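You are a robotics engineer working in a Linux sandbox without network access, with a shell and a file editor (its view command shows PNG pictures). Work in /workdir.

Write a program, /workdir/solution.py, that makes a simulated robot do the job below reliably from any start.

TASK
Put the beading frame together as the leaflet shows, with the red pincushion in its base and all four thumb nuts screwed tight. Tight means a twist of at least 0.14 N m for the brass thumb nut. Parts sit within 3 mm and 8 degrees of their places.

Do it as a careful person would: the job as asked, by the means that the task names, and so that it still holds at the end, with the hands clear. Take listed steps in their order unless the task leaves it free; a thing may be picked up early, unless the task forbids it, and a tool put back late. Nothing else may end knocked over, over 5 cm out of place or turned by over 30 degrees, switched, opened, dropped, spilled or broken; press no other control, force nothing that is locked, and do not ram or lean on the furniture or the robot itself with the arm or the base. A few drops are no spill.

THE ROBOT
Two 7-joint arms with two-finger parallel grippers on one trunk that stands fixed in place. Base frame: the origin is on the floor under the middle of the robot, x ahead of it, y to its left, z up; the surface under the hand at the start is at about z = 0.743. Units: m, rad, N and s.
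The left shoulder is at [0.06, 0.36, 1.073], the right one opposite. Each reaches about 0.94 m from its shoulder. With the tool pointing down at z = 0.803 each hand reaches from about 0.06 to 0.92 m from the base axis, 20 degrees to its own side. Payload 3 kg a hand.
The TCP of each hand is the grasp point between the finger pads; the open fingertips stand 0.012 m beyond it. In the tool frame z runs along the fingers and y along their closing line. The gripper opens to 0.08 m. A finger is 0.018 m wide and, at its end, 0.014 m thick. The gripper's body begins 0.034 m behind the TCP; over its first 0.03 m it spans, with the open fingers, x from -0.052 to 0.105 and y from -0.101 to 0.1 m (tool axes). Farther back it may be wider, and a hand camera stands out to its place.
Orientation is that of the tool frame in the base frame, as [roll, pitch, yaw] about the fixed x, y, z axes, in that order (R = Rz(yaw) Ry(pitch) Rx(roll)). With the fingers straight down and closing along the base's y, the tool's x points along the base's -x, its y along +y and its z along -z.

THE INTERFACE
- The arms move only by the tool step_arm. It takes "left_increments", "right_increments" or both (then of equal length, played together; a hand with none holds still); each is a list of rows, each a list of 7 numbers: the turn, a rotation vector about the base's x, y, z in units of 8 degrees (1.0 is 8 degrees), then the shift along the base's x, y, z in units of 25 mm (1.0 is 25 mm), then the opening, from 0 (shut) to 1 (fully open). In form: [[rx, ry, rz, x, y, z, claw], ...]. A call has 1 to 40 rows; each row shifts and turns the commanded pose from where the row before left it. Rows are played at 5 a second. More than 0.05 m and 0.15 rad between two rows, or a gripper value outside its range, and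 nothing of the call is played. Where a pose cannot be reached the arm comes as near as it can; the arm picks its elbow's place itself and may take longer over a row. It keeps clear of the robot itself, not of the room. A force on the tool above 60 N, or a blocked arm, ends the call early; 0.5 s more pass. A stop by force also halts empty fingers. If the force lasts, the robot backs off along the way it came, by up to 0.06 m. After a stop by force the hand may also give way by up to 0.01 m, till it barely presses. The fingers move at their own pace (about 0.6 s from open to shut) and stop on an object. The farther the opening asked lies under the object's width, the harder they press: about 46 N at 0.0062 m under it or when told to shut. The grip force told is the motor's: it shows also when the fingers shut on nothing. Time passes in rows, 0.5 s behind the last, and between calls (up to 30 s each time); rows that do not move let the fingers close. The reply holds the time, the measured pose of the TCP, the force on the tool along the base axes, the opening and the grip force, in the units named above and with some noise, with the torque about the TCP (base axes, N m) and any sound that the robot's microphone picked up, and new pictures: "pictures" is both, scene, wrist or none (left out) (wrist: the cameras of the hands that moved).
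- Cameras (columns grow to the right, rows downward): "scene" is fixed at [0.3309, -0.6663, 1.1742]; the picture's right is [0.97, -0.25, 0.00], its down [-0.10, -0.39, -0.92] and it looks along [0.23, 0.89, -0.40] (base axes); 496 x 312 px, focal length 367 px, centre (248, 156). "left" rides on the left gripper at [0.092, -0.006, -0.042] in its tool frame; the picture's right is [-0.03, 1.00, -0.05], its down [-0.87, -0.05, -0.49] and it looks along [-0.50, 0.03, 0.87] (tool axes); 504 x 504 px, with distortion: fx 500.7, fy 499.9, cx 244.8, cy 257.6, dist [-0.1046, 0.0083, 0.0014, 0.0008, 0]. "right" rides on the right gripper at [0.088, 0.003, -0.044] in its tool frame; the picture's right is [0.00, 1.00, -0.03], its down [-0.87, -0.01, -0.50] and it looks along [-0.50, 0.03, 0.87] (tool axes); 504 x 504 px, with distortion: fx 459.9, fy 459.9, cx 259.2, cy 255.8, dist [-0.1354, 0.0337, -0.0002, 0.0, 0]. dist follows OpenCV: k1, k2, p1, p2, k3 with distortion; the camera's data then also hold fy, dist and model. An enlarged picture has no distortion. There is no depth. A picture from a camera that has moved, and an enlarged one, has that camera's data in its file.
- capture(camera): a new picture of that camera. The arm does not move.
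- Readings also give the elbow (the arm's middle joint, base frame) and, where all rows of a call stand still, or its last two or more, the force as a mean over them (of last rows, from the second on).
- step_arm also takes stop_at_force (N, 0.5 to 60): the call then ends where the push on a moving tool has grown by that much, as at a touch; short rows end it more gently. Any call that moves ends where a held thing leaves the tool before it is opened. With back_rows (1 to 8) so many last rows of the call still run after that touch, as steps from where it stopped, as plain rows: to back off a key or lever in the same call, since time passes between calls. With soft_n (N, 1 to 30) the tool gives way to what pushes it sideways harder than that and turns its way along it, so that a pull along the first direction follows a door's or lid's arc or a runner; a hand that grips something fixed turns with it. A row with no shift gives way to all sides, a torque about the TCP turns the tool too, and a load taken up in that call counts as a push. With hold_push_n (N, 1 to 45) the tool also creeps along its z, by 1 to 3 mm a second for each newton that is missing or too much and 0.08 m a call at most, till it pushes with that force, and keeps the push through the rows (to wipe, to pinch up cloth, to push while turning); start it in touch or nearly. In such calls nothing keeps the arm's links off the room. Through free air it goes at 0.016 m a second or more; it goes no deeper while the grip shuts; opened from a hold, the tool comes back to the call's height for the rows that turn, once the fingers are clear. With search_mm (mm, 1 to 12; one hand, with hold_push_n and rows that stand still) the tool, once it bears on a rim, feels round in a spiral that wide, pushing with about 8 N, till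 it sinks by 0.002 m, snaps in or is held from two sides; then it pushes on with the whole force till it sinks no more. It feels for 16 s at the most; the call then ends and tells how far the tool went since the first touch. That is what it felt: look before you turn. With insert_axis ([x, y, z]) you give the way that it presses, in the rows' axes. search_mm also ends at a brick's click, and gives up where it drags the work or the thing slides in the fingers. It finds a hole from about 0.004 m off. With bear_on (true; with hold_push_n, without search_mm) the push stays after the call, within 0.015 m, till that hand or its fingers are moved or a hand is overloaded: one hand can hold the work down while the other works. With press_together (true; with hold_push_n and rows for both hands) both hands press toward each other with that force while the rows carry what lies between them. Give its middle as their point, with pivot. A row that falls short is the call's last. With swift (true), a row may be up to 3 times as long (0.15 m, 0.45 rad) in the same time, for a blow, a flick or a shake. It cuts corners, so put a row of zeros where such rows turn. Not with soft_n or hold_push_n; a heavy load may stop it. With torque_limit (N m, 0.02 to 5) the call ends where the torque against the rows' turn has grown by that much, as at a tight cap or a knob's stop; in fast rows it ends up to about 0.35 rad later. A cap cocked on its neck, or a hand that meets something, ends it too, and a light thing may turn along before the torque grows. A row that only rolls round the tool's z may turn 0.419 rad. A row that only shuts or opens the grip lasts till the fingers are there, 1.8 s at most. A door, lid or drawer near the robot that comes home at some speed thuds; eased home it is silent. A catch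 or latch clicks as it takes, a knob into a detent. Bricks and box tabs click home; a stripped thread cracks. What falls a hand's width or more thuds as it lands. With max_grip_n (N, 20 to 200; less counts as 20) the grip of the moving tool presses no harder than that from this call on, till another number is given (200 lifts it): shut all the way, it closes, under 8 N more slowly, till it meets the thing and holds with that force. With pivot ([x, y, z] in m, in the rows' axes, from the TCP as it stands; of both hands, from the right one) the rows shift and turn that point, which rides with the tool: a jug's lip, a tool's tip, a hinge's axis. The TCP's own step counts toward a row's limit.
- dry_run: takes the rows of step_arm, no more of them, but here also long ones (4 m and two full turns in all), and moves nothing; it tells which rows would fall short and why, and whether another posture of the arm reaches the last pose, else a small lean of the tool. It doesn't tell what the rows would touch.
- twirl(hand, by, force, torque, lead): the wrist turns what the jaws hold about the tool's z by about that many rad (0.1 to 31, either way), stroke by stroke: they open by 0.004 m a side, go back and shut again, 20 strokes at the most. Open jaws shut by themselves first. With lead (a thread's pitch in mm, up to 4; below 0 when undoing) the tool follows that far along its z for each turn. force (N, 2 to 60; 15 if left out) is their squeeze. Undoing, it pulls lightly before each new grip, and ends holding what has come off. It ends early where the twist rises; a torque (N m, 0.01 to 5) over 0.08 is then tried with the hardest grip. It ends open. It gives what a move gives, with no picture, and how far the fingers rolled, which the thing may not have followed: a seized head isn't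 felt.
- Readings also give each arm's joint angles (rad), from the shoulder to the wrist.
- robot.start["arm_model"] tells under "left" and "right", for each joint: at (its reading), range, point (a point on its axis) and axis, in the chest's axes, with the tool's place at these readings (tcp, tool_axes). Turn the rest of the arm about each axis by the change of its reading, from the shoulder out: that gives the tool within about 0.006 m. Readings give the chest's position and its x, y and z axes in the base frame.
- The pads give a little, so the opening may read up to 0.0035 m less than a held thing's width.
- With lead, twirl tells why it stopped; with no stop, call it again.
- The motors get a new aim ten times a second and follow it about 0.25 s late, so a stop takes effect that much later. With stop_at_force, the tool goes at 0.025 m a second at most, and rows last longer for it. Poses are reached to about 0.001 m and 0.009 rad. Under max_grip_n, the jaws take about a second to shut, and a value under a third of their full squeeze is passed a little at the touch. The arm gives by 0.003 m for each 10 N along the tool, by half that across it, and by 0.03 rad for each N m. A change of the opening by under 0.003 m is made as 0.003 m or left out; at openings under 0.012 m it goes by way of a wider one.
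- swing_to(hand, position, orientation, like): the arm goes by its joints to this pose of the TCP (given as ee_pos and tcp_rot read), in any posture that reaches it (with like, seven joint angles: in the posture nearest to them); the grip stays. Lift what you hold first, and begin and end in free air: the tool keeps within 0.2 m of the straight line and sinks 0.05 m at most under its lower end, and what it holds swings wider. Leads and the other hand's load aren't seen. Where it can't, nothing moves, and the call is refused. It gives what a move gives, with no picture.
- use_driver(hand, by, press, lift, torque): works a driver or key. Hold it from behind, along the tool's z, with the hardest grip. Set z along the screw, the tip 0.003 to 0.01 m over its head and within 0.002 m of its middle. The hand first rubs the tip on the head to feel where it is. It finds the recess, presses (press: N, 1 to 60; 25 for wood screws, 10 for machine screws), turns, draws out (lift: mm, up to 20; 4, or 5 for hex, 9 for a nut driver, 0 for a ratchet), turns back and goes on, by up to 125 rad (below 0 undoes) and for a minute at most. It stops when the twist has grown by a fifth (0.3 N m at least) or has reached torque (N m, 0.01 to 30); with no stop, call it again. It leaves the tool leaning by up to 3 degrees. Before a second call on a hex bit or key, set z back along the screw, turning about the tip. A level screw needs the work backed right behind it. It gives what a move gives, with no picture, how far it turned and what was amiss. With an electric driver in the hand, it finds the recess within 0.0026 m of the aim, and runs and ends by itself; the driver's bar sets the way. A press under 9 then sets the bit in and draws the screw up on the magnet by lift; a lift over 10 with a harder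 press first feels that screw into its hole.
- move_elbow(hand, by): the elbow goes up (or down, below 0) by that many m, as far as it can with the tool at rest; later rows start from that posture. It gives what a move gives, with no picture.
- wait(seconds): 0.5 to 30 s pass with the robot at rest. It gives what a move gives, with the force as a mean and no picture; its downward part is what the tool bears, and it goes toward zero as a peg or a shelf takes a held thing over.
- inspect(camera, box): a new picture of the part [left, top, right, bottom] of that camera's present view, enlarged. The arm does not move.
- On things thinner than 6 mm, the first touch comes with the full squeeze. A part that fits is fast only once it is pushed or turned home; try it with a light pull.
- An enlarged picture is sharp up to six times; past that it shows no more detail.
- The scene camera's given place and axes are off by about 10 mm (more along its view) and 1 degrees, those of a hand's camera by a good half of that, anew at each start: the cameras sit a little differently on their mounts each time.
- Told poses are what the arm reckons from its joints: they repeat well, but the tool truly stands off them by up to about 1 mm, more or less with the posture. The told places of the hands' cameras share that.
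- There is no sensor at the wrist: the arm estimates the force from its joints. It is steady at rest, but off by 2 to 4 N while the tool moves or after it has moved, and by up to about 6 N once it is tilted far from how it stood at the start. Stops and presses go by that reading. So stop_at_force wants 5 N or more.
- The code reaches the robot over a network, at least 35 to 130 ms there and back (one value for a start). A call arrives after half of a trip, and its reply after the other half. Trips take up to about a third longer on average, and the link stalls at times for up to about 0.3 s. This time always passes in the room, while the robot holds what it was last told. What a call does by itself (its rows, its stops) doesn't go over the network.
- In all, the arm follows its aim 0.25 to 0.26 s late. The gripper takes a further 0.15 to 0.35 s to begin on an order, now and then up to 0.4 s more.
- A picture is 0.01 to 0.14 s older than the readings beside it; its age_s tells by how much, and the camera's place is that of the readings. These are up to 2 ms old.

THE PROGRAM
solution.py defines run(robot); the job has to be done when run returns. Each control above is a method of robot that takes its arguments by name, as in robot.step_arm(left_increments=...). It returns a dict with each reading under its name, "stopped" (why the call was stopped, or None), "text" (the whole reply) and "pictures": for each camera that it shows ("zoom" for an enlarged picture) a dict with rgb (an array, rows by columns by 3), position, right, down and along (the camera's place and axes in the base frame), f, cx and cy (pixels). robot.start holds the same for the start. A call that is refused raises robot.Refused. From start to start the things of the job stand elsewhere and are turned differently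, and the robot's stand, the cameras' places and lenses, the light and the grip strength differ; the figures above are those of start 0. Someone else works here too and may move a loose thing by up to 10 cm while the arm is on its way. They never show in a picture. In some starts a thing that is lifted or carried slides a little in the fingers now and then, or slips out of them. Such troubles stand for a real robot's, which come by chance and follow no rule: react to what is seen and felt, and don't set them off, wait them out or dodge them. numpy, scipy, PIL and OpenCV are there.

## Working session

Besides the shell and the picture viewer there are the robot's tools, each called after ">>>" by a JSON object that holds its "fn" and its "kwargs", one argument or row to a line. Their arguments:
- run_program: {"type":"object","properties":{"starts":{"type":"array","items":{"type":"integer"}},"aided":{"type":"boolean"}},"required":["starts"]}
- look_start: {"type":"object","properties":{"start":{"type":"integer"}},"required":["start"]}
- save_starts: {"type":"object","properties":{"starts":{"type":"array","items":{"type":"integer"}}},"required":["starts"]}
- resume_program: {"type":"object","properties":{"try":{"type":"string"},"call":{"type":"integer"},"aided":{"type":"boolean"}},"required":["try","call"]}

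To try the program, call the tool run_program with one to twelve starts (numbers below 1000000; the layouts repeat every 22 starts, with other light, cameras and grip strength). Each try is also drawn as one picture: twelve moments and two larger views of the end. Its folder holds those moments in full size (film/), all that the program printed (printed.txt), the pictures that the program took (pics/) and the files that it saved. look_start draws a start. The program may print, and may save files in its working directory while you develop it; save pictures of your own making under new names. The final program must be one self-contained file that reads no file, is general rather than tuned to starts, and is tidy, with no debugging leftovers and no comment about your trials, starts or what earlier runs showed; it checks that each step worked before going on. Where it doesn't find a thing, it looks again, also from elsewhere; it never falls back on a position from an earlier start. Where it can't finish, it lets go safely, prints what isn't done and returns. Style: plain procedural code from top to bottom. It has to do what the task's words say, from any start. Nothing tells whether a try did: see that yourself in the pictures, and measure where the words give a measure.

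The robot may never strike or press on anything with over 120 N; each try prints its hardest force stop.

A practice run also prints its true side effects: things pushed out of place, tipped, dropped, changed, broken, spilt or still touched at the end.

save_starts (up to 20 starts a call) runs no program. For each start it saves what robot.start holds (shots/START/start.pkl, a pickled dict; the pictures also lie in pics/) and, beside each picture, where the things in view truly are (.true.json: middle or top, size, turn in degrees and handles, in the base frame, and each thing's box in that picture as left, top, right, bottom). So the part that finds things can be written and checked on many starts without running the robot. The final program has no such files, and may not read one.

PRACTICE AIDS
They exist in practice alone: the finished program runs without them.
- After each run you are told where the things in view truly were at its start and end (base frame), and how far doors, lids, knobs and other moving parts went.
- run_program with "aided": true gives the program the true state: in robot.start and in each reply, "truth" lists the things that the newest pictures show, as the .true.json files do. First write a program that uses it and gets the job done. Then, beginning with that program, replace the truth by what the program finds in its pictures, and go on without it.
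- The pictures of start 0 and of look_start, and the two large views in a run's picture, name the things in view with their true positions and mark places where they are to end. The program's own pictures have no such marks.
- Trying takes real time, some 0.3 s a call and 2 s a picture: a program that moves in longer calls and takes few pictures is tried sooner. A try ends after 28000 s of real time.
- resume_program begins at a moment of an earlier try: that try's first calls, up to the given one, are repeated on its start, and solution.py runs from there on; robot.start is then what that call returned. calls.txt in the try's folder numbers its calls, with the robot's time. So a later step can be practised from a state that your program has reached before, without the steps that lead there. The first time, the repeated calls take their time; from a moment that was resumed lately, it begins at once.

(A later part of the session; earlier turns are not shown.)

```bash
cd /workdir && cat src/60_room.py src/65_plan.py
```

```text
# ---------------------------------------------------------------- keeping clear of things

MAP = new_area((0.1, -0.85), (1.1, 1.9), 2 * MM)
SIDE_ROOM = 0.58
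# Points on the gripper's body, on its camera and on the box opposite, in the tool's frame.
PALM = MM * np.vstack([grid([x], np.linspace(-98, 98, count), [z]) for x, z, count in
                       [(0, -34, 23)] + [(side * x, z, count) for side in (-1, 1) for x, z, count in
                                         ((7, -34, 23), (14, -34, 23), (21, -41, 23), (27, -52, 15), (32, -70, 11), (32, -95, 9))]]
                      + [grid([x], [-17, -6, 6, 17], [z])
                         for x, z in ((50, -68), (72, -53), (83, -47), (94, -41), (102, -52), (109, -63))]
                      + [grid([-32, -43, -53], [-15, -5, 5, 15], [-41]), grid([-53], [-15, -5, 5, 15], [-60, -80])])


def finger_points(opening):
    """Points on both fingers, in the tool's frame."""
    outline = [(0, 12, 14)] + [(side * x, z, thickness) for side in (-1, 1)
                               for x, z, thickness in ((5, 11.7, 14), (9, 7.5, 14), (10, -7, 15), (11, -22, 21))]
    return np.vstack([grid([x * MM], side * (opening / 2 + np.linspace(0, thickness * MM, 5)), [z * MM])
                      for x, z, thickness in outline for side in (-1, 1)])


def arm_points(hand, tools):
    """The middles of balls that cover the wrist and the forearm, which bulges toward the robot's middle."""
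    along = tools[..., :3, 2]
    elbow, wrist, forearm, outward = arm_shape(hand, place_of(tools), along)
    points = [place_of(tools) - back * along for back in (0.14, 0.18, 0.22, 0.25)] + [elbow]
    for back, aside, rise in ((0, 0.01, 0), (0, 0.067, 0), (0.06, 0.075, 0.01), (0.12, 0.07, 0.02),
                              (0.18, 0.05, 0.01), (0.23, 0, 0), (0.3, 0, 0)):
        points.append(wrist - back * forearm + aside * SIDE[hand] * np.cross(along, outward) + rise * Z)
    return np.stack(points, -2)


def cells_of(area, points):
    cells = np.rint((points[..., :2] - area["corner"]) / area["cell"]).astype(int)
    return tuple(np.moveaxis(np.clip(cells, 0, np.array(area["counts"]) - 1), -1, 0))


def room_under(points, heights, area=MAP):
    return points[..., 2] - heights[cells_of(area, points)]


def grown(heights, by):
    steps = round(by / MAP["cell"])
    squared = cv2.dilate(heights, np.ones((3, 3)), iterations=round(0.41 * steps))
    return cv2.dilate(squared, cv2.getStructuringElement(cv2.MORPH_CROSS, (3, 3)), iterations=steps - round(0.41 * steps))


def skin_of(job, part):
    return apply(part["frame"], job["shapes"][part["kind"]]["skin"])


def heights_of(job, parts):
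    heights = np.full(MAP["counts"], job["table"], np.float32)
    for part in parts:
        skin = skin_of(job, part)
        np.maximum.at(heights, cells_of(MAP, skin), np.float32(skin[:, 2]))
    return heights


def seat_frame(job, seat):
    return job["base"] @ seat["local"]


def seated_part(job, seat):
    return {"kind": seat["kind"], "frame": seat_frame(job, seat), "seat": seat}


def assembled(job):
    """The base and the parts that are in their seats."""
    return [{"kind": "base", "frame": job["base"]}] + [seated_part(job, seat) for seat in job["seats"] if seat["filled"]]


def built_shape(job):
    """The base and the large bodies of the parts in their seats, as one shape."""
    solids = list(DRAWINGS["base"]["solids"])
    for seat in job["seats"]:
        rot, place = rot_of(seat["local"]), place_of(seat["local"]) / (MM * job["scale"])
        solids += [(form, place + rot @ middle, abs(rot) @ half) for form, middle, half in DRAWINGS[seat["kind"]]["solids"]
                   if seat["filled"] and max(half) >= 20]
    return make_shape({**DRAWINGS["base"], "solids": solids}, job["scale"])


def same_part(one, two):
    return one["kind"] == two["kind"] and length(place_of(one["frame"]) - place_of(two["frame"])) < 0.008


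def find_wall(job, views):
    """A point at the foot of the wall where the table ends on the left, and the direction into the wall."""
    origin, normals = at_height(place_of(job["base"]), job["table"]), turn(np.arange(-35, 36)[:, None] * DEG * Z) @ Y
    distances, along = np.arange(0.42, 0.85, 0.004), np.linspace(-0.4, 0.2, 40)
    points = origin + normals[:, None, None] * distances[:, None, None] + np.cross(normals, Z)[:, None, None] * along[:, None]
    total, count = 0, 0
    for view in views:
        seen, shade = shows(view, points), np.log(sample(cv2.blur(np.float32(view["rgb"]), (3, 3)), project(view, points)) + 20) @ MIX.T
        both = seen[:, 4:] & seen[:, :-4]
        total, count = total + (shade[:, 4:] - shade[:, :-4]) * both[..., None], count + both
    steps = total / np.maximum(count, 1)[..., None]
    scores = length((steps / (length(steps)[..., None] + 0.1)).mean(2))
    angle, distance = np.unravel_index(scores.argmax(), scores.shape)
    return (origin + normals[angle] * distances[distance + 2], normals[angle]) if scores.max() > 0.4 else (origin + SIDE_ROOM * Y, Y)


def heights_in(job, views):
    relief = measure_relief(views, new_area(MAP["corner"], np.multiply(MAP["counts"], MAP["cell"]), 5 * MM), job["table"], 0.3)
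    return np.float32(relief["heights"][cells_of(relief, cell_places(MAP))])


def map_things(job, views):
    """Maps the heights of all things that are not parts of the kit."""
    job["things"] = heights_in(job, views)
    # The strip between the robot and the nearest bare cells is out of view, but also off the table.
    bare = job["things"] < job["table"] + 0.02
    job["things"][:int(np.median(bare.argmax(0)[bare.any(0)])) + 12] = job["table"]
    job["wall"] = find_wall(job, views)
    job["things"][wall_gap(job, at_height(cell_places(MAP), 0.0)) < 0.015] = 2.0
    for part in assembled(job):
        unmap(job, part)


def unmap(job, part):
    """Takes a part of the kit out of the map of the other things."""
    things, levels = job["things"], skin_of(job, part)[:, 2]
    halo = grown(heights_of(job, [part]), 0.034 if part["kind"] == "leg" else 0.024) > job["table"] + MM
    if FOLDS[part["kind"]] == 24:
        halo &= cv2.morphologyEx(things, cv2.MORPH_OPEN, np.ones((17, 17))) < levels.max() + 0.06
    things[halo] = np.minimum(things[halo], levels.min() + 0.005)


def obstacles(job, without=None, parts=None):
    """Height maps, grown by the room that fingers, gripper and arm need."""
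    parts = heights_of(job, [part for part in parts or job["loose"] + assembled(job) if not (without and same_part(part, without))])
    both = np.maximum(parts, job["things"])
    return {"parts": parts, "near parts": grown(parts, 0.004), "things": grown(job["things"], 0.008),
            "all": grown(both, 0.01), "wide": np.maximum(grown(parts, 0.02), grown(job["things"], 0.04)),
            "arm": np.max([grown(both, radius) + drop for radius, drop in ((0.066, 0.025), (0.054, 0.045), (0.034, 0.056))], axis=0)}


def moving_points(job, hand):
    """Points on the gripper, the fingers and what they hold, in the tool's frame."""
    points = [PALM[::2], finger_points(job["now"][hand + "_grip_width"])[::2]]
    if held := holding(job, hand):
        points.append(apply(held["frame"], job["shapes"][held["kind"]]["points"][::7]))
    return np.vstack(points)


def headroom(job, hand, tools, layer):
    """The least height of the hand, its load and the arm above the mapped things, per tool pose."""
    return np.minimum(room_under(apply(tools, moving_points(job, hand)), job["maps"][layer]).min(-1),
                      room_under(arm_points(hand, tools), job["maps"]["arm"]).min(-1))


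def within_reach(hand, tools, span=LONGEST_SPAN):
    """The tool poses, drawn toward the shoulder or away from it where the arm needs that."""
    for _ in range(4):
        wrist = arm_shape(hand, place_of(tools), tools[..., :3, 2])[1] - shoulder(hand)
        excess = np.maximum(length(wrist) - span, 0) - np.maximum(0.25 - length(wrist[..., :2]), 0)
        tools = shifted(tools, -unit(wrist * [1, 1, 0]) * excess[..., None])
    return tools


@contextlib.contextmanager
def attempt(job, hand, tool):
    """Keeps the tool pose in mind as a bad one if what is done there goes wrong."""
    try:
        yield
    except RuntimeError:
        job["failures"].append((hand, tool))
        raise


def mistrust(job, hand, tools):
    """What speaks against tool poses that are like those at which something has gone wrong."""
    return sum(((1.7 + (hand == failed_hand)) * np.exp(-(length(np.cross(tools[..., :3, 1], failed[:3, 1])) / 0.4) ** 2
                                                       - length(place_of(tools - failed)) / 0.03)
                for failed_hand, failed in job["failures"]), np.zeros(tools.shape[:-2]))


def travel(job, hand, goal):
    """Goes up, across and down to the goal, no higher than is needed to clear everything."""
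    start = job["aim"][hand]
    routes = []
    for height in np.arange(min(start[2, 3], goal[2, 3], 1.2), 1.22, 0.02):
        ends = within_reach(hand, np.array([shifted(tool, Z * max(height - tool[2, 3], 0)) for tool in (start, goal)]), EASY_SPAN)
        across = within_reach(hand, tool_path(hand, *ends), EASY_SPAN)
        upright = np.concatenate([tool_path(hand, start, ends[0]), tool_path(hand, goal, ends[1])])
        slanted = upright[length(upright[:, None, :2, 3] - [start[:2, 3], goal[:2, 3]]).min(1) > 0.008]
        room = headroom(job, hand, np.concatenate([ends, across]), "wide").min()
        room = min(room - 0.025, headroom(job, hand, np.concatenate([ends, slanted]), "all").min())
        routes.append((min(room, 0), height, ends[0], across))
        if room > 0:
            break
    *_, top, across = max(routes, key=lambda route: route[:2])
    if length(place_of(top) - place_of(start)) > 2 * MM:
        move(job, hand, top)
    cruise(job, hand, across)
    if apart(job["aim"][hand], across[-1]):
        move(job, hand, across[-1])
    if not np.allclose(job["aim"][hand], goal, atol=1e-4):
        move(job, hand, goal)


def vantage_points(job, hand, points, rot, nearest):
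    """Tool poses from which the camera sees the points, with what speaks against each, and its lines of sight."""
    centre, mount = points.mean(0), camera_in_tool(job, hand)
    outward = unit((centre - shoulder(hand)) * [1, 1, 0])
    rots = np.array([rot] + [rot_of(rolled(hand, centre + 0.1 * Z, unit(lean * outward - Z), roll))
                             for lean in (0, 0.5) for roll in (1.2, 0, -1.5, -3)])
    rays = unit(grid(np.linspace(-0.42, 0.42, 7), np.linspace(-0.36, 0.24, 5), [1]))
    spots = apply(mount, np.vstack([rays * nearest * farther for farther in (1, 1.2, 1.45, 1.75, 2.2)]))
    tools = pose(centre - rotate(pose(rot=rots), spots), rots[:, None]).reshape(-1, 4, 4)
    misfit = np.repeat(np.arange(len(rots)) > 0, len(spots)) * 1.5
    keep = np.flatnonzero((strain(hand, tools) < 0.9) & (tools[:, 2, 3] < 1.3))
    keep = keep[headroom(job, hand, tools[keep], "all") > 0.02]
    tools, eyes = tools[keep], place_of(tools[keep] @ mount)
    camera = {**job["lens"][hand], "frame": mount, "centre": np.array([job["lens"][hand][key] for key in ("cx", "cy")])}
    lost = ~shows({**camera, "open": open_pixels(job, hand, camera, np.eye(4))}, apply(inverse(tools), points))
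    sights = unit(eyes - centre)
    blocked = (room_under(centre + sights[:, None] * np.arange(0.07, 0.2, 0.01)[:, None], job["maps"]["all"]) < 0).any(1)
    misfit = misfit[keep] + 4 * lost.mean(1) + blocked + 0.7 * length(eyes - centre) / nearest + 4 * np.maximum(0.75 - sights[:, 2], 0)
    if holding(job, hand) and job["held"]["kind"] == "nut":
        # A nut that fell inside the frame would be out of the fingers' reach.
        misfit += 1.5 * np.all(abs(apply(inverse(job["base"]), place_of(tools))[:, :2]) < (0.1, 0.07), axis=1)
    return tools, misfit + 2 * mistrust(job, hand, tools), sights


def look_at(job, hand, groups, rot, count, nearest=0.16):
    """Pictures of each group of points from some well-separated places, with the tool turned as given if it can be."""
    tools, misfit, sights = vantage_points(job, hand, np.vstack(groups), rot, nearest)
    if not len(tools):
        raise RuntimeError("there is no place to look from")
    chosen, views = [], []
    for _ in range(count):
        chosen.insert(0, misfit.argmin())
        misfit = misfit + 2.5 * np.exp(-length(sights - sights[chosen[0]]) / 0.3)
    for tool in tools[chosen]:
        with attempt(job, hand, tool):
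            travel(job, hand, tool)
        views += [picture(job, hand, group) for group in groups]
    return views


# ---------------------------------------------------------------- choosing hand, grasp and stopovers

# Per kind, in millimetres and degrees: the width between the pads, the points to hold, how far the TCP may
# stay short of them, the greatest lean about the closing line, and the turns about the part's length.
HOLDS = {
    "cushion": (43, [(0, 0, 19)], [2], 180, [0]),
    "leg": (20, [(0, 0, z) for z in (48, 30, 12)], [3, 7, 10], 120, [0]),
    "slat": (24, [(x, 0, 0) for x in (-36, -18, 0, 18, 36)], [3, 8.5], 45, [0, -90, 90]),
    "roller": (22, [(x, 0, 0) for x in (-52, -30, 0, 30, 52)], [3], 45, np.arange(-90, 91, 7.5)),
    "nut": (26, [(0, 0, 5.5), (0, 0, -5.5)], [2, 4.5], 180, [0]),
}
# The turns from upright in which a part may be set down on the way, and in which it then comes to rest.
STOPOVERS = {"cushion": [(67, 67), (88, 88), (110, 88), (180, 180)], "leg": [(0, 0), (90, 90)], "slat": [(0, 0), (63, 0)],
             "roller": [(0, 0)], "nut": [(0, 0), (22.5, 0), (90, 90), (105, 90), (180, 180)]}
HOPELESS = 50.0
THREAD_LENGTH = 0.006


def symmetries(kind):
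    spins = turn(np.arange(FOLDS[kind])[:, None] * -2 * np.pi / FOLDS[kind] * Z)
    return pose(rot=np.concatenate([spins, spins @ turn(np.pi * X)]) if kind in ("slat", "roller") else spins)


def blinded(job, kind, grasp):
    """The share of the hand camera's view that a part covers when it is held so."""
    camera, solids = grasp @ camera_in_tool(job, "left"), job["shapes"][kind]["solids"]
    rays = np.multiply.outer(np.arange(0.02, 0.12, 0.005), unit(grid(np.linspace(-0.45, 0.45, 13), np.linspace(-0.4, 0.3, 5), [1])))
    return 1.0 if distance_to(solids, place_of(camera)) < 0.025 else (distance_to(solids, apply(camera, rays)) < 0.002).any(0).mean()


def out_of_sight(job, kind, grasp):
    """From 0 to 1: how little the hand cameras see of a part that is held so."""
    counts = [in_picture(job["lens"][hand], raw_pixels(job, hand, grasp, points)).sum() for hand in HANDS
              for points in visible_edges(job["shapes"][kind], pose(), place_of(grasp @ camera_in_tool(job, hand)))[:1]]
    return np.clip((30 - min(counts)) / 18, 0, 1)


def list_grasps(job, kind):
    """The tool's poses in the part's frame, the widths that the fingers meet there, and what speaks against each."""
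    width, points, shorts, lean, rolls = HOLDS[kind]
    grasps = []
    for point, short, pitch, roll in itertools.product(points, shorts, np.arange(-lean, lean + 1, 7.5), rolls):
        rot = turn(roll * DEG * X) @ turn(pitch * DEG * Y) @ DOWN
        tool = pose((np.multiply(point, job["scale"]) - short * rot[:, 2]) * MM, rot)
        room = distance_to(job["shapes"][kind]["solids"], apply(tool, PALM)).min()
        if room > (0.012 if kind in ("slat", "roller") else 0.002) and (blind := blinded(job, kind, tool)) < 0.75:
            dislike = 0.04 * short + 0.02 * (points[0][2] - point[2] if kind == "leg" else abs(point[0])) + 5 * max(blind - 0.55, 0)
            grasps.append((tool, (10 if kind == "slat" and roll else width) * MM * job["scale"],
                           dislike + (0 if kind == "nut" else 0.6 * out_of_sight(job, kind, tool))))
    return [np.array(column) for column in zip(*grasps)]


def finger_costs(tools, widths, maps, floor):
    """What speaks against lowering the open fingers at each tool pose, and the opening that suits it best."""
    costs, spares = [], np.array([0.014, 0.009, 0.005])
    shut = finger_points(0.0)
    sides = np.sign(finger_points(1.0)) * Y
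    for spare in spares:
        fingers = apply(tools, shut + sides * (widths + spare)[:, None, None] / 2)
        cost = 30 * (0.014 - spare) + HOPELESS * (fingers[..., 2].min(-1) < floor)
        cost += 20 * (room_under(fingers, maps["parts"]) < 0).mean(-1) + 3 * (room_under(fingers, maps["near parts"]) < 0).mean(-1)
        if "close" in maps:
            depth = -room_under(fingers[:, shut[:, 2] > 0], maps["close"]["heights"], maps["close"])
            # The highest cells are mostly those that the pictures leave open, so they count little.
            cost += 3.5 * np.tanh(3.5 * np.interp(depth, (0, 0.006, 0.021, 0.027), (0, 1, 1, 0.15)).mean(-1))
        costs.append(cost)
    return np.min(costs, axis=0), widths + spares[np.argmin(costs, axis=0)]


def tool_costs(hand, tools, widths, maps, floor):
    """What speaks against each tool pose, and the opening to go with it."""
    costs, openings = np.full((2, *tools.shape[:-2]), HOPELESS)
    able = (tools[..., 2, 2] < -0.17) & (abs(tools[..., 2, 1]) < 0.72)
    able[able] = strain(hand, tools[able]) < 1
    tools = tools[able]
    palm = apply(tools, PALM)
    widths, floor = (np.broadcast_to(values, able.shape)[able] for values in (widths, floor))
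    cost, openings[able] = finger_costs(tools, widths, maps, floor)
    cost += 1.5 * (1 + tools[:, 2, 2]) + 0.3 * length(tools[:, :2, 2]) + 1.5 * abs(tools[:, 2, 1])
    cost += 9 * np.maximum(0.77 + tools[:, 2, 2], 0) + np.interp(strain(hand, tools), (0.2, 0.6, 0.9, 1), (0, 0.3, 0.75, 1.5))
    for room, wanted, steep in ((room_under(palm, maps["near parts"]), 0.003, 0.002), (room_under(palm, maps["things"]), 0.015, 0.02),
                                (room_under(arm_points(hand, tools), maps["arm"]), 0.025, 0.02)):
        cost += (np.maximum(wanted - room.min(-1), 0) / steep) ** 2
    costs[able] = np.where(cost < 6, cost, HOPELESS)
    return costs, openings


def grasp_table(job, kind, frame, maps):
    """Tool poses (copy, grasp) on a part at that pose, with their costs and openings (hand, copy, grasp)."""
    grasps, widths, dislike = job["grasps"][kind]
    tools = frame @ symmetries(kind)[:, None] @ grasps
    floor = apply(frame, job["shapes"][kind]["points"])[:, 2].min()
    if kind in ("slat", "roller"):
        # There is room under these on the legs, and between the rails of their tray.
        floor = floor - (0.03 if floor > job["table"] + 0.07 else 0.008 * (abs(grasps[:, 0, 3]) < 0.024))
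    floor = np.maximum(floor, job["table"]) + 0.5 * MM
    costs, openings = np.swapaxes([tool_costs(hand, tools, widths, maps, floor) for hand in HANDS], 0, 1)
    return tools, costs + dislike, openings


def free_spots(job, kind, maps):
    """A few bare places in front of the work where a part can be set down for a new grasp."""
    bare = np.maximum(maps["parts"], job["things"])[::5, ::5] < job["table"] + 0.008
    room, places = ndimage.distance_transform_edt(bare) * 5 * MAP["cell"], cell_places(MAP)[::5, ::5]
    ahead = max(0.46, job["base"][0, 3] - 0.24)
    unfit = (room < length(job["shapes"][kind]["points"][:, :2]).max() + 0.025) | (places[..., 0] < ahead - 0.07)
    misfits = [length(places - (ahead, aside)) + 1.5 * np.maximum(0.13 - room, 0) + 10 * unfit for aside in (0, -0.22, 0.22)]
    return [at_height(places.reshape(-1, 2)[misfit.argmin()], job["table"]) for misfit in misfits if misfit.min() < 10]


def list_stopovers(job, kind, maps):
    """Poses for setting a part down, the poses it then rests in, and the costs (hand, grasp) at both."""
    stopovers = []
    for spot, (set_down, rest) in itertools.product(free_spots(job, kind, maps), STOPOVERS[kind]):
        for heading in np.arange(0, 360 / (FOLDS[kind] if set_down % 180 == 0 else 1), 45):
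            frames = [resting(job["shapes"][kind], turn(heading * DEG * Z) @ turn(tilt * DEG * X), spot) for tilt in (set_down, rest)]
            costs = [grasp_table(job, kind, frame, maps)[1].min(1) for frame in frames[:1 + (set_down != rest)]]
            stopovers.append((*frames, costs[0] + 2.5 + 0.5 * (set_down != rest), costs[-1]))
    return stopovers


def stroke_lengths(costs):
    """For how many further steps of clockwise turn each grasp of a nut (hand, copy, grasp) stays possible."""
    return np.cumprod([np.roll(costs < 4, -step, axis=1) for step in range(17)], axis=0).sum(0) - 1


def entry_frame(job, seat):
    """Where a part is let go: in its seat or, for a nut, at the start of the thread."""
    return shifted(seat_frame(job, seat), THREAD_LENGTH * Z * (seat["kind"] == "nut"))


def seat_costs(job, seat):
    tools, costs, _ = grasp_table(job, seat["kind"], entry_frame(job, seat), job["maps"])
    if seat["kind"] == "nut":
        costs += 3 / np.maximum(stroke_lengths(costs), 0.5)
    return (costs + [0.4 * mistrust(job, hand, tools) for hand in HANDS]).min(1)


def best_move(job, part, seat, maps, onward):
    """The cheapest way to take the part to one of the onward places (costs, pose to set down in, pose at rest)."""
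    tools, costs, openings = grasp_table(job, part["kind"], part["frame"], maps)
    costs += [mistrust(job, hand, tools) for hand in HANDS]
    totals = costs.min(1) + np.array([option[0] for option in onward])
    option, hand, grasp = np.unravel_index(totals.argmin(), totals.shape)
    copy = costs[hand, :, grasp].argmin()
    return {"cost": totals.min(), "part": part, "seat": seat, "hand": HANDS[hand], "tool": tools[copy, grasp],
            "opening": openings[hand, copy, grasp], "width": job["grasps"][part["kind"]][1][grasp],
            "stopover": onward[option][1:], "onward": onward}


def loss_by_waiting(job, part, stage):
    """How much harder the part will be to grasp once the first kinds of parts, that many, are in their seats."""
    kinds = list(COUNTS)[:stage]
    then = [other for other in job["loose"] + assembled(job) if other["kind"] not in kinds]
    then += [{"kind": seat["kind"], "frame": seat_frame(job, seat)} for seat in job["seats"] if seat["kind"] in kinds]
    now, later = (grasp_table(job, part["kind"], part["frame"], obstacles(job, part, parts))[1].min() for parts in (None, then))
    return np.clip(later - now, 0, 4)


def plan_clearing(job):
    """A move that sets aside a part which the growing frame would shut in, or None."""
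    for part in job["loose"]:
        if part["kind"] in ("slat", "roller", "nut") and loss_by_waiting(job, part, list(COUNTS).index(part["kind"])) > 1.8:
            stopovers = [(putting, down, rest) for down, rest, putting, _ in list_stopovers(job, part["kind"], job["maps"])]
            if stopovers and (plan := best_move(job, part, None, obstacles(job, part), stopovers))["cost"] < HOPELESS:
                return plan
    return None


def astray(job, part):
    """Whether a part has come to lie in a new place, where it may be in the way of the others."""
    return not any(same_part(part, first) for first in job["first_seen"])


def plan_move(job, parts, seats):
    """Which of the parts to take next, toward which of the seats, and how. Far seats come first."""
    kind = seats[0]["kind"]
    around = [obstacles(job, part) for part in parts]
    goals = [[(seat_costs(job, seat),)] for seat in seats]
    urgency = [loss_by_waiting(job, part, list(COUNTS).index(kind) + 1) + 8 * astray(job, part) for part in parts]
    for with_stopovers in (False, True):
        stopovers, plans = list_stopovers(job, kind, job["maps"]) if with_stopovers else [], []
        for seat, goal in zip(seats, goals):
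            onward = goal
            for _ in range(3):
                later = np.min([option[0] for option in onward], axis=0)
                onward = goal + [(putting + (taking + later).min(), down, rest) for down, rest, putting, taking in stopovers]
            plans.append([best_move(job, part, seat, maps, onward) for part, maps in zip(parts, around)])
        costs = np.array([[plan["cost"] for plan in row] for row in plans])
        order = costs + 1 - urgency - 40 * np.array([seat_frame(job, seat)[:1, 3] for seat in seats]) * (kind in ("leg", "roller"))
        order[linear_sum_assignment(np.minimum(costs, 6))] -= 1
        row, column = np.unravel_index(order.argmin(), order.shape)
        if costs[row, column] < 3.5 and costs.min(1).max() < HOPELESS and urgency[column] > max(urgency) - 4:
            break
    return plans[row][column]


def plan_rolling(job, part):
    """A move that lifts a roller and sets it back, turned toward holes up by as much as the hand can lean."""
    frame, (grasps, widths, _), maps = part["frame"], job["grasps"]["roller"], obstacles(job, part)
    rest = frame @ pose(rot=turn(-np.clip(wrap(np.arctan2(frame[2, 1], frame[2, 2]), np.pi), -32 * DEG, 32 * DEG) * X))
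    down, grasps = shifted(rest, max(job["table"] + 0.026 - rest[2, 3], 0.003) * Z), symmetries("roller")[:, None] @ grasps
    slanted = abs((frame @ grasps)[..., 2, 1]) > 0.07
    costs = [tool_costs(hand, down @ grasps, widths, maps, job["table"])[0] + HOPELESS * slanted for hand in HANDS]
    return best_move(job, part, None, maps, [(np.min(costs, axis=1), down, rest)])


def plan_pinch(job, part, maps):
    """A move that only gets a part out of a tight place: it is pinched from any side, however it turns in that."""
    kind, skin = part["kind"], skin_of(job, part)[::11]
    leans = grid(np.arange(0, 360, 7.5), np.arange(-67.5, 68, 7.5), (-20, 0, 20)) * DEG
    rots = Rotation.from_euler("ZYX", leans).as_matrix() @ DOWN
    tools, widths = [], []
    for point in apply(part["frame"], np.multiply([(0, 0, 0)] if kind == "nut" else HOLDS[kind][1], MM * job["scale"])):
        x, y, _ = np.moveaxis((skin[length(skin - point) < 0.035] - point) @ rots, -1, 0)
        for short in (0.001, 0.004, 0.007):
            tools.append(pose(point - short * unit(rots[:, :, 2] - Z), rots))
            widths.append(2 * (abs(y) * (abs(x) < 0.011)).max(-1))
    tools, widths = np.concatenate(tools), np.concatenate(widths)
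    costs, openings = np.swapaxes([tool_costs(hand, tools, widths, maps, max(skin[:, 2].min(), job["table"])) for hand in HANDS], 0, 1)
    askew = widths / (HOLDS[kind][0] * MM)
    costs += [mistrust(job, hand, tools) + 2 * askew + HOPELESS * (askew > 1.5) + 3 * abs(tools[:, 2, 1]) for hand in HANDS]
    hand, best = np.unravel_index((costs + 100 * tools[:, 2, 3]).argmin(), costs.shape)
    return {"cost": costs[hand, best], "part": part, "seat": None, "hand": HANDS[hand], "tool": tools[best],
            "opening": openings[hand, best], "width": widths[best], "stopover": (), "rough": True}


def plan_next(job, parts, seats):
    """The next move. A roller that has rolled over is first turned back, and a seat that is too far is
    reached by taking the roller from the nearer seat anew, with a slanted hand."""
    plan, detours = plan_move(job, parts, seats), []
    if plan["part"]["kind"] == "roller":
        nearer = [part for part in assembled(job) if part["kind"] == "roller" and part["frame"][0, 3] < seat_frame(job, seats[0])[0, 3]]
        if abs(plan["part"]["frame"][2, 1]) > 0.35:
            detours.append(plan_rolling(job, plan["part"]))
        if nearer and plan["cost"] >= HOPELESS:
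            detours.append(plan_move(job, nearer, seats))
    return next((detour for detour in detours if detour["cost"] < HOPELESS), plan)
```

```bash
cd /workdir && cat src/70_act.py
```

```text
# ---------------------------------------------------------------- keeping track of the parts

SEEN = 0.3


def part_points(job, part, margin=0.008):
    """The corners of a box round the part."""
    points = job["shapes"][part["kind"]]["points"]
    return apply(part["frame"], grid(*zip(points.min(0) - margin, points.max(0) + margin)))


def covers_near(job, place, but=None):
    """The other parts that may hide something at the place."""
    return [(job["shapes"][part["kind"]]["solids"], part["frame"]) for part in assembled(job)[1:]
            if part["kind"] != but and distance_to(job["shapes"][part["kind"]]["solids"], apply(inverse(part["frame"]), place)) < 0.05]


def wanted(job, kind):
    """How many parts of that kind should be lying about."""
    return sum(seat["kind"] == kind and not seat["filled"] for seat in job["seats"]) - bool(job["held"] and job["held"]["kind"] == kind)


def best_of(job, parts, spare=0):
    """The most convincing of the parts, as many of each kind as should be lying about."""
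    return [part for kind in COUNTS for part in [part for part in ranked(parts) if part["kind"] == kind][:wanted(job, kind) + spare]]


def locate_base(job, views, guesses):
    """Takes the base to be at that one of the guesses where the pictures show it best, with what is on it."""
    shape = built_shape(job)
    frame, score = max((fit(views_of(views, place_of(guess)), shape, guess, (8, 6, 4, 3, 2, 2), SLACK["base"])
                        for guess in [job["base"]] + guesses if length(place_of(guess - job["base"])) < 0.2), key=lambda found: found[1])
    if score > 1.2 * SEEN:
        spin = wrap(turn_vector(rot_of(frame) @ rot_of(job["base"]).T)[2], np.pi)
        job["base"] = pose(at_height(place_of(frame), job["base"][2, 3]), turn(spin * Z) @ rot_of(job["base"]))


def take_stock(job, views, corner, size):
    """Replaces what was known about the base and the loose parts in that region by what the pictures show."""
    def covered(part):
        place = middle_of(job, part)
        inside = np.all(abs(place[:2] - corner - np.divide(size, 2)) < np.divide(size, 2) - 0.03)
        return inside and place[2] < job["table"] + 0.085 and len(views_of(views, place)) > 1

    sightings = search(job, views, ["base"] + [kind for kind in COUNTS if wanted(job, kind)], corner, size)
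    if covered(assembled(job)[0]):
        locate_base(job, views, [found["frame"] for found in sightings if found["kind"] == "base" and covered(found)][:3])
    known = [part for part in job["loose"] if not covered(part)]
    fresh = [found for found in sightings if found["kind"] != "base" and found["score"] > 0.7 * SEEN]
    fresh = ranked(improved(job, views, found) for found in best_of(job, distinct(job, fresh, assembled(job) + known), spare=2))
    fresh = [{**found, "frame": levelled(job, found["kind"], found["frame"])} for found in distinct(job, fresh, assembled(job) + known)
             if found["score"] > SEEN and not misleading(job, found)]
    job["loose"] = best_of(job, known + fresh)
    for part in job["loose"]:
        unmap(job, part)
    job["maps"] = obstacles(job)


def look_over_table(job, views):
    map_things(job, views)
    take_stock(job, views, (0.22, -0.7), (0.8, 1.6))


def look_over(job, hand, place, remap=False):
    """Looks again at everything round the place and, if asked, at where the table is bare there."""
    park(job, OTHER[hand])
    region = at_height(place, job["table"] + 0.02) + grid((-0.15, 0, 0.15), (-0.15, 0, 0.15), [0])
    views = look_at(job, hand, [region], rot_of(job["aim"][hand]), 7 if remap else 4, nearest=0.4)
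    if remap:
        near = length(cell_places(MAP) - place[:2]) < 0.15
        job["things"][near] = np.minimum(job["things"], heights_in(job, views))[near]
    take_stock(job, views, place[:2] - 0.256, (0.512, 0.512))


def forget(job, part):
    job["loose"] = [other for other in job["loose"] if other is not part]


def doubt(job, part):
    job["mistaken"].append((part["kind"], middle_of(job, part)))


def misleading(job, sighting):
    """Whether a sighting like this one has twice proved wrong."""
    return sum(kind == sighting["kind"] and length(middle_of(job, sighting) - place) < 0.015 for kind, place in job["mistaken"]) > 1


# ---------------------------------------------------------------- taking a part

def way_out(tool):
    """The steepest direction in which the open fingers slide off a part."""
    return unit(Z - tool[2, 1] * tool[:3, 1])


def raised(hand, tool, by):
    return within_reach(hand, shifted(tool, way_out(tool) * by))


def study(job, hand, part, rot):
    """Finds a part's exact pose in close pictures. Gives the height maps for grasping it."""
    kind = part["kind"]
    views = look_at(job, hand, [part_points(job, part, 0.03 if kind == "nut" else 0.012)], rot, 3,
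                    nearest=0.26 if kind in ("slat", "roller") else 0.18)
    frame, score = examine(job, views, kind, part["frame"])
    if score < SEEN + 0.1 * (kind in ("slat", "roller")):
        doubt(job, part)
        forget(job, part)
        look_over(job, hand, middle_of(job, part))
        raise RuntimeError(f"the {kind} is not where it was seen")
    part.update(frame=frame, studied=True)
    job["maps"], maps = obstacles(job), obstacles(job, part)
    if kind == "nut" or kind in ("leg", "cushion") and frame[2, 2] < 0.9:
        maps["close"] = measure_relief(views, new_area(middle_of(job, part)[:2] - 0.06, (0.12, 0.12), 1.5 * MM), job["table"], 0.045)
    return maps


def reconsider(job, part):
    """Looks closely at a part for which no grasp was found or, if that did not help, at what stands round it."""
    hand = HANDS[int(part["frame"][1, 3] < 0)]
    park(job, OTHER[hand])
    if not part.get("studied"):
        study(job, hand, part, DOWN)
        return
    if part["score"] < 1.5 * SEEN:
        doubt(job, part)
    look_over(job, hand, middle_of(job, part), remap=True)
    raise RuntimeError(f"the {part['kind']} cannot be brought to its place")


def dodged(plan, maps):
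    """The planned tool pose, moved a little along the pads where that gives the fingers more room."""
    asides = np.array([0, -0.004, 0.004])
    tools = shifted(plan["tool"], np.outer(asides, unit(np.cross(plan["tool"][:3, 1], Z))))
    return tools[np.argmin(finger_costs(tools, np.full(3, plan["width"]), maps, 0.0)[0] + 40 * abs(asides))]


def close_on(job, hand, plan, tool):
    """Lowers the open fingers round the part and shuts them."""
    kind = plan["part"]["kind"]
    if settle(job, hand, raised(hand, tool, 0.024), 0.6 * MM, stop_at_force=10) or move(job, hand, tool, stop_at_force=10):
        if job["aim"][hand][2, 3] - tool[2, 3] > 0.003:
            move(job, hand, raised(hand, tool, 0.06))
            raise RuntimeError(f"something kept the fingers from the {kind}")
        move(job, hand, shifted(job["aim"][hand], 0.5 * MM * Z))
    set_opening(job, hand, 0.0, max_grip_n=20 if kind == "cushion" else 200)
    if not -(0.02 if kind == "cushion" else 0.0045) < job["now"][hand + "_grip_width"] - plan["width"] < 0.002:
        set_opening(job, hand, plan["opening"])
        move(job, hand, raised(hand, tool, 0.06))
        raise RuntimeError(f"the fingers did not close on the {kind} as they should")


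def take(job, plan):
    hand, part, kind = plan["hand"], plan["part"], plan["part"]["kind"]
    park(job, OTHER[hand])
    set_opening(job, hand, FULL_OPENING)
    onward = [(costs + HOPELESS * (np.array(HANDS) != hand)[:, None], *poses) for costs, *poses in plan["onward"]]
    maps = study(job, hand, part, rot_of(plan["tool"]))
    plan = best_move(job, part, plan["seat"], maps, onward)
    if plan["cost"] >= HOPELESS:
        raise RuntimeError(f"the {kind} lies otherwise than it seemed")
    tool = dodged(plan, maps) if kind == "nut" and abs(part["frame"][2, 2]) > 0.97 else plan["tool"]
    job["opening"][hand] = plan["opening"]
    with attempt(job, hand, tool):
        travel(job, hand, raised(hand, tool, 0.06))
    view = picture(job, hand, part_points(job, part))
    frame, score = fit([view], job["shapes"][kind], part["frame"], (3, 2, 1, 1), [0.01] * 3 + [0.002] * 3)
    if score < 0.6 * SEEN or length(place_of(frame) - place_of(part["frame"])) > 0.004:
        look_over(job, hand, place_of(tool))
        raise RuntimeError(f"the {kind} has moved")
    with attempt(job, hand, tool):
        close_on(job, hand, plan, tool)
    forget(job, part)
    part.get("seat", {}).update(filled=False, done=False)
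    job["held"] = {"hand": hand, "kind": kind, "width": job["now"][hand + "_grip_width"], "seat": plan["seat"], "tries": 0,
                   "frame": squared(job, kind, inverse(tool_pose(job, hand)) @ part["frame"]), "stopover": plan["stopover"]}
    job["maps"] = obstacles(job)
    follow(job, hand, within_reach(hand, shifted(tool, np.outer((0.004, 0.01, 0.018, 0.03, 0.045, 0.06), Z))))
    check_hold(job)


def squared(job, kind, frame):
    """A part's pose in the tool after the closing fingers have centred it and turned it to lie against them."""
    rot, middle = rot_of(frame), job["shapes"][kind]["solids"][0][1]
    if kind in ("leg", "slat"):
        side = rot[:, abs(rot[1]).argmax()]
        rot = turn(turn_between(side, np.sign(side[1]) * Y)) @ rot
    elif kind != "cushion":
        axis = rot[:, 0 if kind == "roller" else 2]
        rot = turn(turn_between(axis, unit(axis * [1, 0, 1]))) @ rot
    return pose(apply(frame, middle) * [1, 0, 1] - rot @ middle, rot)


def edges_in_view(view, shape, frame):
    return shows(view, visible_edges(shape, frame, place_of(view["frame"]))[0]).sum()


def fit_hold(job, view, tool, kind, frame):
    """A held part's pose in a picture. It has most likely sunk between the pads, but may also have turned."""
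    shape, up = job["shapes"][kind], way_out(tool)
    pivot = inverse(frame) @ pose(place_of(tool), np.c_[np.cross(tool[:3, 1], up), tool[:3, 1], up])
    if kind == "roller":
        pivot[1:3, 3] = 0
    if kind == "cushion":
        across, squeeze = pivot[:3, 1], 1 - job["held"]["width"] / (HOLDS[kind][0] * MM * job["scale"])
        shape = {**shape, "points": shape["points"] - squeeze * np.outer(shape["points"] @ across, across),
                 "solids": [(form, middle, half * [1 - squeeze, 1 - squeeze, 1]) for form, middle, half in shape["solids"]]}
    enough = 0.7 * edges_in_view(view, shape, frame)
    if enough < 8:
        return frame, 0.0
    roll = 0.05 if kind == "roller" else 0.003
    guesses = [(change, (2, 2, 1.5, 1.3), (roll, 0.002, 0.005, 0.0001, 0.0006, 0.002), 5 * abs(change[5]))
               for change in grid([0], [0], [0], [0], [0], np.arange(2.5, -11, -2.5) * MM)]
    if FOLDS[kind] < 24 or job["held"]["tries"] > 1:
        rolls, sideways = ((-0.25, 0, 0.25), [0]) if kind == "roller" else ([0], (-0.006, 0, 0.006))
        guesses += [(change, (5, 4, 3, 2, 1.5, 1.3), (4 * roll, 0.1, 0.005, 0.0015, 0.0006, 0.003), 0.13 + 4 * abs(change[3]))
                    for change in grid(rolls, (-0.15, 0, 0.15), [0], sideways, [0], (0, -0.004))]
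    found = [(*fit([view], shape, nudged(frame @ pivot, change) @ inverse(pivot), reaches, slack, pivot=pivot), unlikely)
             for change, reaches, slack, unlikely in guesses]
    return max(found, key=lambda result: result[1] * min(edges_in_view(view, shape, result[0]) / enough, 1) - result[2])[:2]


def check_hold(job):
    """Measures how the part sits in the fingers, since it may have slid."""
    held, hand = job["held"], job["held"]["hand"]
    view = picture(job, hand, part_points(job, {**held, "frame": tool_pose(job, hand) @ held["frame"]}, 0.005), of_load=True)
    tool = tool_pose(job, hand)
    held["frame"] = inverse(tool) @ fit_hold(job, view, tool, held["kind"], tool @ held["frame"])[0]


# ---------------------------------------------------------------- setting a part down

# How far above its seat a part first meets its socket or stud, in millimetres.
ENTRY = {"cushion": 15, "leg": 16, "slat": 28, "roller": 18, "nut": 0}


def carrying_poses(job, target):
    """The tool poses that would bring the held part to the target or a pose like it, and their costs."""
    held = job["held"]
    tools = target @ symmetries(held["kind"]) @ inverse(held["frame"])
    costs = tool_costs(held["hand"], tools, held["width"], job["maps"], job["table"] - 2 * MM)[0]
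    if held["kind"] == "nut" and not held["stopover"]:
        costs = costs + 3 / np.maximum(stroke_lengths(costs[None])[0], 0.5)
    costs = costs + 0.4 * mistrust(job, held["hand"], tools)
    return tools, costs + 0.05 * length(turn_vector(rot_of(tools) @ rot_of(job["aim"][held["hand"]]).T))


def carrying_pose(job, target):
    tools, costs = carrying_poses(job, target)
    if costs.min() >= HOPELESS:
        raise RuntimeError(f"the {job['held']['kind']} cannot be brought there as it is held")
    return tools[costs.argmin()]


def back_off(job, hand, path):
    """Leaves a contact, in which the arm's aim may have come to differ from its pose."""
    follow(job, hand, path, exact=False)
    job["aim"][hand] = tool_pose(job, hand)


def let_go(job, hand, kind):
    job.update(held=None, maps=obstacles(job))
    set_opening(job, hand, HOLDS[kind][0] * MM * job["scale"] + 0.009, exact=False)
    back_off(job, hand, [raised(hand, job["aim"][hand], by) for by in (0, 0.008, 0.02, 0.04, 0.06)])


def legs_under(job, seat):
    """The seats of the legs whose studs go through the part in that seat."""
    legs = [other for other in job["seats"] if other["kind"] == "leg"]
    studs = at_height(apply(inverse(seat["local"]), [place_of(leg["local"]) for leg in legs]), 0.0)
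    return list(itertools.compress(legs, distance_to(job["shapes"][seat["kind"]]["solids"], studs) < 0))


def measure_seat(job, hand, seat, rot):
    """The exact pose for the part in that seat, from close pictures of its socket or its studs."""
    frame, scale = seat_frame(job, seat), job["scale"]
    box = grid(*[(-0.02, 0.02)] * 3)
    if seat["kind"] in ("cushion", "leg"):
        views = look_at(job, hand, [place_of(frame) + box * [1, 1, 0.2]], rot, 2)
        base, score = fit(views, rims_only(job["shapes"]["base"]), job["base"], (5, 3, 2, 1, 0.7, 0.5),
                          (1e-6, 1e-6, 0.003, 0.004, 0.004, 0.002), pivot=seat["local"])
        found = base @ seat["local"]
    else:
        legs = [seat_frame(job, leg) for leg in legs_under(job, seat)]
        views = look_at(job, hand, [apply(leg, 0.075 * scale * Z) + box for leg in legs], rot, 2, nearest=0.08 + 0.07 * len(legs))
        tips, scores = zip(*(measure_stud(job, views[index::len(legs)], leg) for index, leg in enumerate(legs)))
        spin = wrap(turn_between(frame[:3, 0], (tips[-1] - tips[0]) * [1, 1, 0])[2], np.pi)
        found = pose(np.mean(tips, axis=0) + (seat["local"][2, 3] - STUD_TIP * scale) * Z, turn(spin * Z) @ rot_of(frame))
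        score = min(scores)
    if score < 0.8 * SEEN:
        look_over(job, hand, place_of(job["base"]))
        raise RuntimeError(f"the place for the {seat['kind']} is not where it was")
    return found


def measure_stud(job, views, leg):
    """The tip of a leg's stud, and how plainly the pictures show it with what is round it."""
    tip = pose(STUD_TIP * job["scale"] * Z)
    covers = covers_near(job, place_of(leg @ tip), but="leg")
    rollers = [part["frame"] for part in assembled(job) if part["kind"] == "roller" and length(place_of(part["frame"] - leg)[:2]) < 0.11]
    shape, guess = (job["shapes"]["roller"], rollers[0]) if rollers else (job["shapes"]["leg"], leg)
    found, score = fit(views, shape, guess, (5, 4, 3, 2, 1, 0.7), [0.02] * 3 + [0.004, 0.004, 0.002],
                       () if rollers else covers, inverse(guess) @ leg @ tip)
    leg = shifted(leg, apply(found @ inverse(guess), place_of(leg @ tip)) - place_of(leg @ tip))
    stud = only(job["shapes"]["leg"], job["shapes"]["leg"]["points"][:, 2] > 0.062 * job["scale"])
    return place_of(fit(views, stud, leg, (1.5, 1, 0.7, 0.5), [0.01] * 3 + [0.001] * 3, covers, tip)[0] @ tip), score


def lower(job, tool, target, entry):
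    """Lowers the held part till it bears. If it stops at its way in, tries it turned a little, then feels for the way."""
    hand = job["held"]["hand"]
    for aim in spun(tool, place_of(target), (0, 0.014, -0.014, 0)):
        if not settle(job, hand, shifted(aim, (entry + 0.004) * Z), stop_at_force=8):
            move(job, hand, shifted(aim, -0.01 * Z), stop_at_force=8)
        if not entry or not entry - 0.005 < job["aim"][hand][2, 3] - tool[2, 3] < entry + 0.008:
            break
        move(job, hand, shifted(job["aim"][hand], 0.007 * Z))
    if entry and 0.005 < job["aim"][hand][2, 3] - tool[2, 3] < entry + 0.015:
        follow(job, hand, [job["aim"][hand]] * 4, hold_push_n=8, search_mm=4 + job["held"]["tries"], insert_axis=[0, 0, -1])
    return tool_pose(job, hand)[2, 3] - tool[2, 3] < 0.006


def mount(job):
    """Puts the held part into its seat and makes sure that it sits there."""
    held = job["held"]
    hand, kind, seat = held["hand"], held["kind"], held["seat"]
    lift, entry = THREAD_LENGTH * Z * (kind == "nut"), ENTRY[kind] * MM * job["scale"]
    target = shifted(measure_seat(job, hand, seat, rot_of(carrying_pose(job, entry_frame(job, seat)))), lift)
    tool = carrying_pose(job, target)
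    with attempt(job, hand, tool):
        travel(job, hand, within_reach(hand, shifted(tool, (entry + 0.025) * Z)))
        check_hold(job)
        tool = carrying_pose(job, target)
        if not lower(job, tool, target, entry):
            back_off(job, hand, tool_path(hand, job["aim"][hand], within_reach(hand, shifted(tool, (entry + 0.03) * Z))))
            raise RuntimeError(f"the {kind} did not go home")
    seat.update(filled=True, done=kind != "nut", turned=0.0, twists=[], doubts=0)
    try:
        if kind == "nut":
            seat["turned"] = start_thread(job, target)
    finally:
        let_go(job, hand, kind)
    if kind != "nut":
        check_seat(job, hand, seat)


def check_seat(job, hand, seat):
    part = seated_part(job, seat)
    views = look_at(job, hand, [part_points(job, part)], rot_of(job["aim"][hand]), 2,
                    nearest=0.26 if part["kind"] in ("slat", "roller") else 0.17)
    frame, score = fit(views, job["shapes"][part["kind"]], part["frame"], (5, 4, 3, 2, 1, 0.7), SLACK[part["kind"]])
    if length(place_of(frame - part["frame"])[:2]) > 0.0035:
        look_over(job, hand, place_of(job["base"]))
        frame, score = fit(views, job["shapes"][part["kind"]], seat_frame(job, seat), (5, 4, 3, 2, 1, 0.7), SLACK[part["kind"]])
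    off = inverse(seat_frame(job, seat)) @ frame
    if score < 0.8 * SEEN or length(place_of(off)) > 0.005 or off[2, 2] < np.cos(10 * DEG):
        job["loose"].append({"kind": part["kind"], "frame": frame, "score": SEEN})
        give_up_seat(job, seat)


def give_up_seat(job, seat):
    seat.update(filled=False, done=False)
    job.update(last_seen=place_of(seat_frame(job, seat)), searches=0)
    raise RuntimeError(f"the {seat['kind']} does not sit in its place")


def spare_stopover(job):
    """A pose in which the held part can be set down however it sits in the fingers, and the pose it may rest in."""
    held, shape = job["held"], job["shapes"][job["held"]["kind"]]
    options = [(down, rest, -rest[2, 2]) for down, rest, *_ in list_stopovers(job, held["kind"], job["maps"])]
    for spot, heading, lean in itertools.product(free_spots(job, held["kind"], job["maps"]), range(0, 360, 45), range(-30, 31, 10)):
        down = resting(shape, turn(heading * DEG * Z) @ turn(lean * DEG * Y) @ DOWN @ rot_of(held["frame"]), spot)
        options.append((down, down, 6 + 200 * (down[2, 3] - job["table"])))
    if not options:
        raise RuntimeError(f"there is no bare place for the {held['kind']}")
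    return min(options, key=lambda option: carrying_poses(job, option[0])[1].min() + option[2])[:2]


def set_aside(job):
    """Sets the held part down on a bare place of the table, from where it can be taken anew."""
    held = job["held"]
    hand, kind = held["hand"], held["kind"]
    if not held["stopover"] or carrying_poses(job, held["stopover"][0])[1].min() >= HOPELESS:
        held["stopover"] = spare_stopover(job)
    down, rest = held["stopover"]
    travel(job, hand, shifted(carrying_pose(job, down), 0.035 * Z))
    check_hold(job)
    move(job, hand, shifted(carrying_pose(job, down), 0.02 * Z))
    move(job, hand, shifted(job["aim"][hand], -0.026 * Z), stop_at_force=7)
    job["loose"].append({"kind": kind, "frame": rest, "score": 0.6})
    let_go(job, hand, kind)
```

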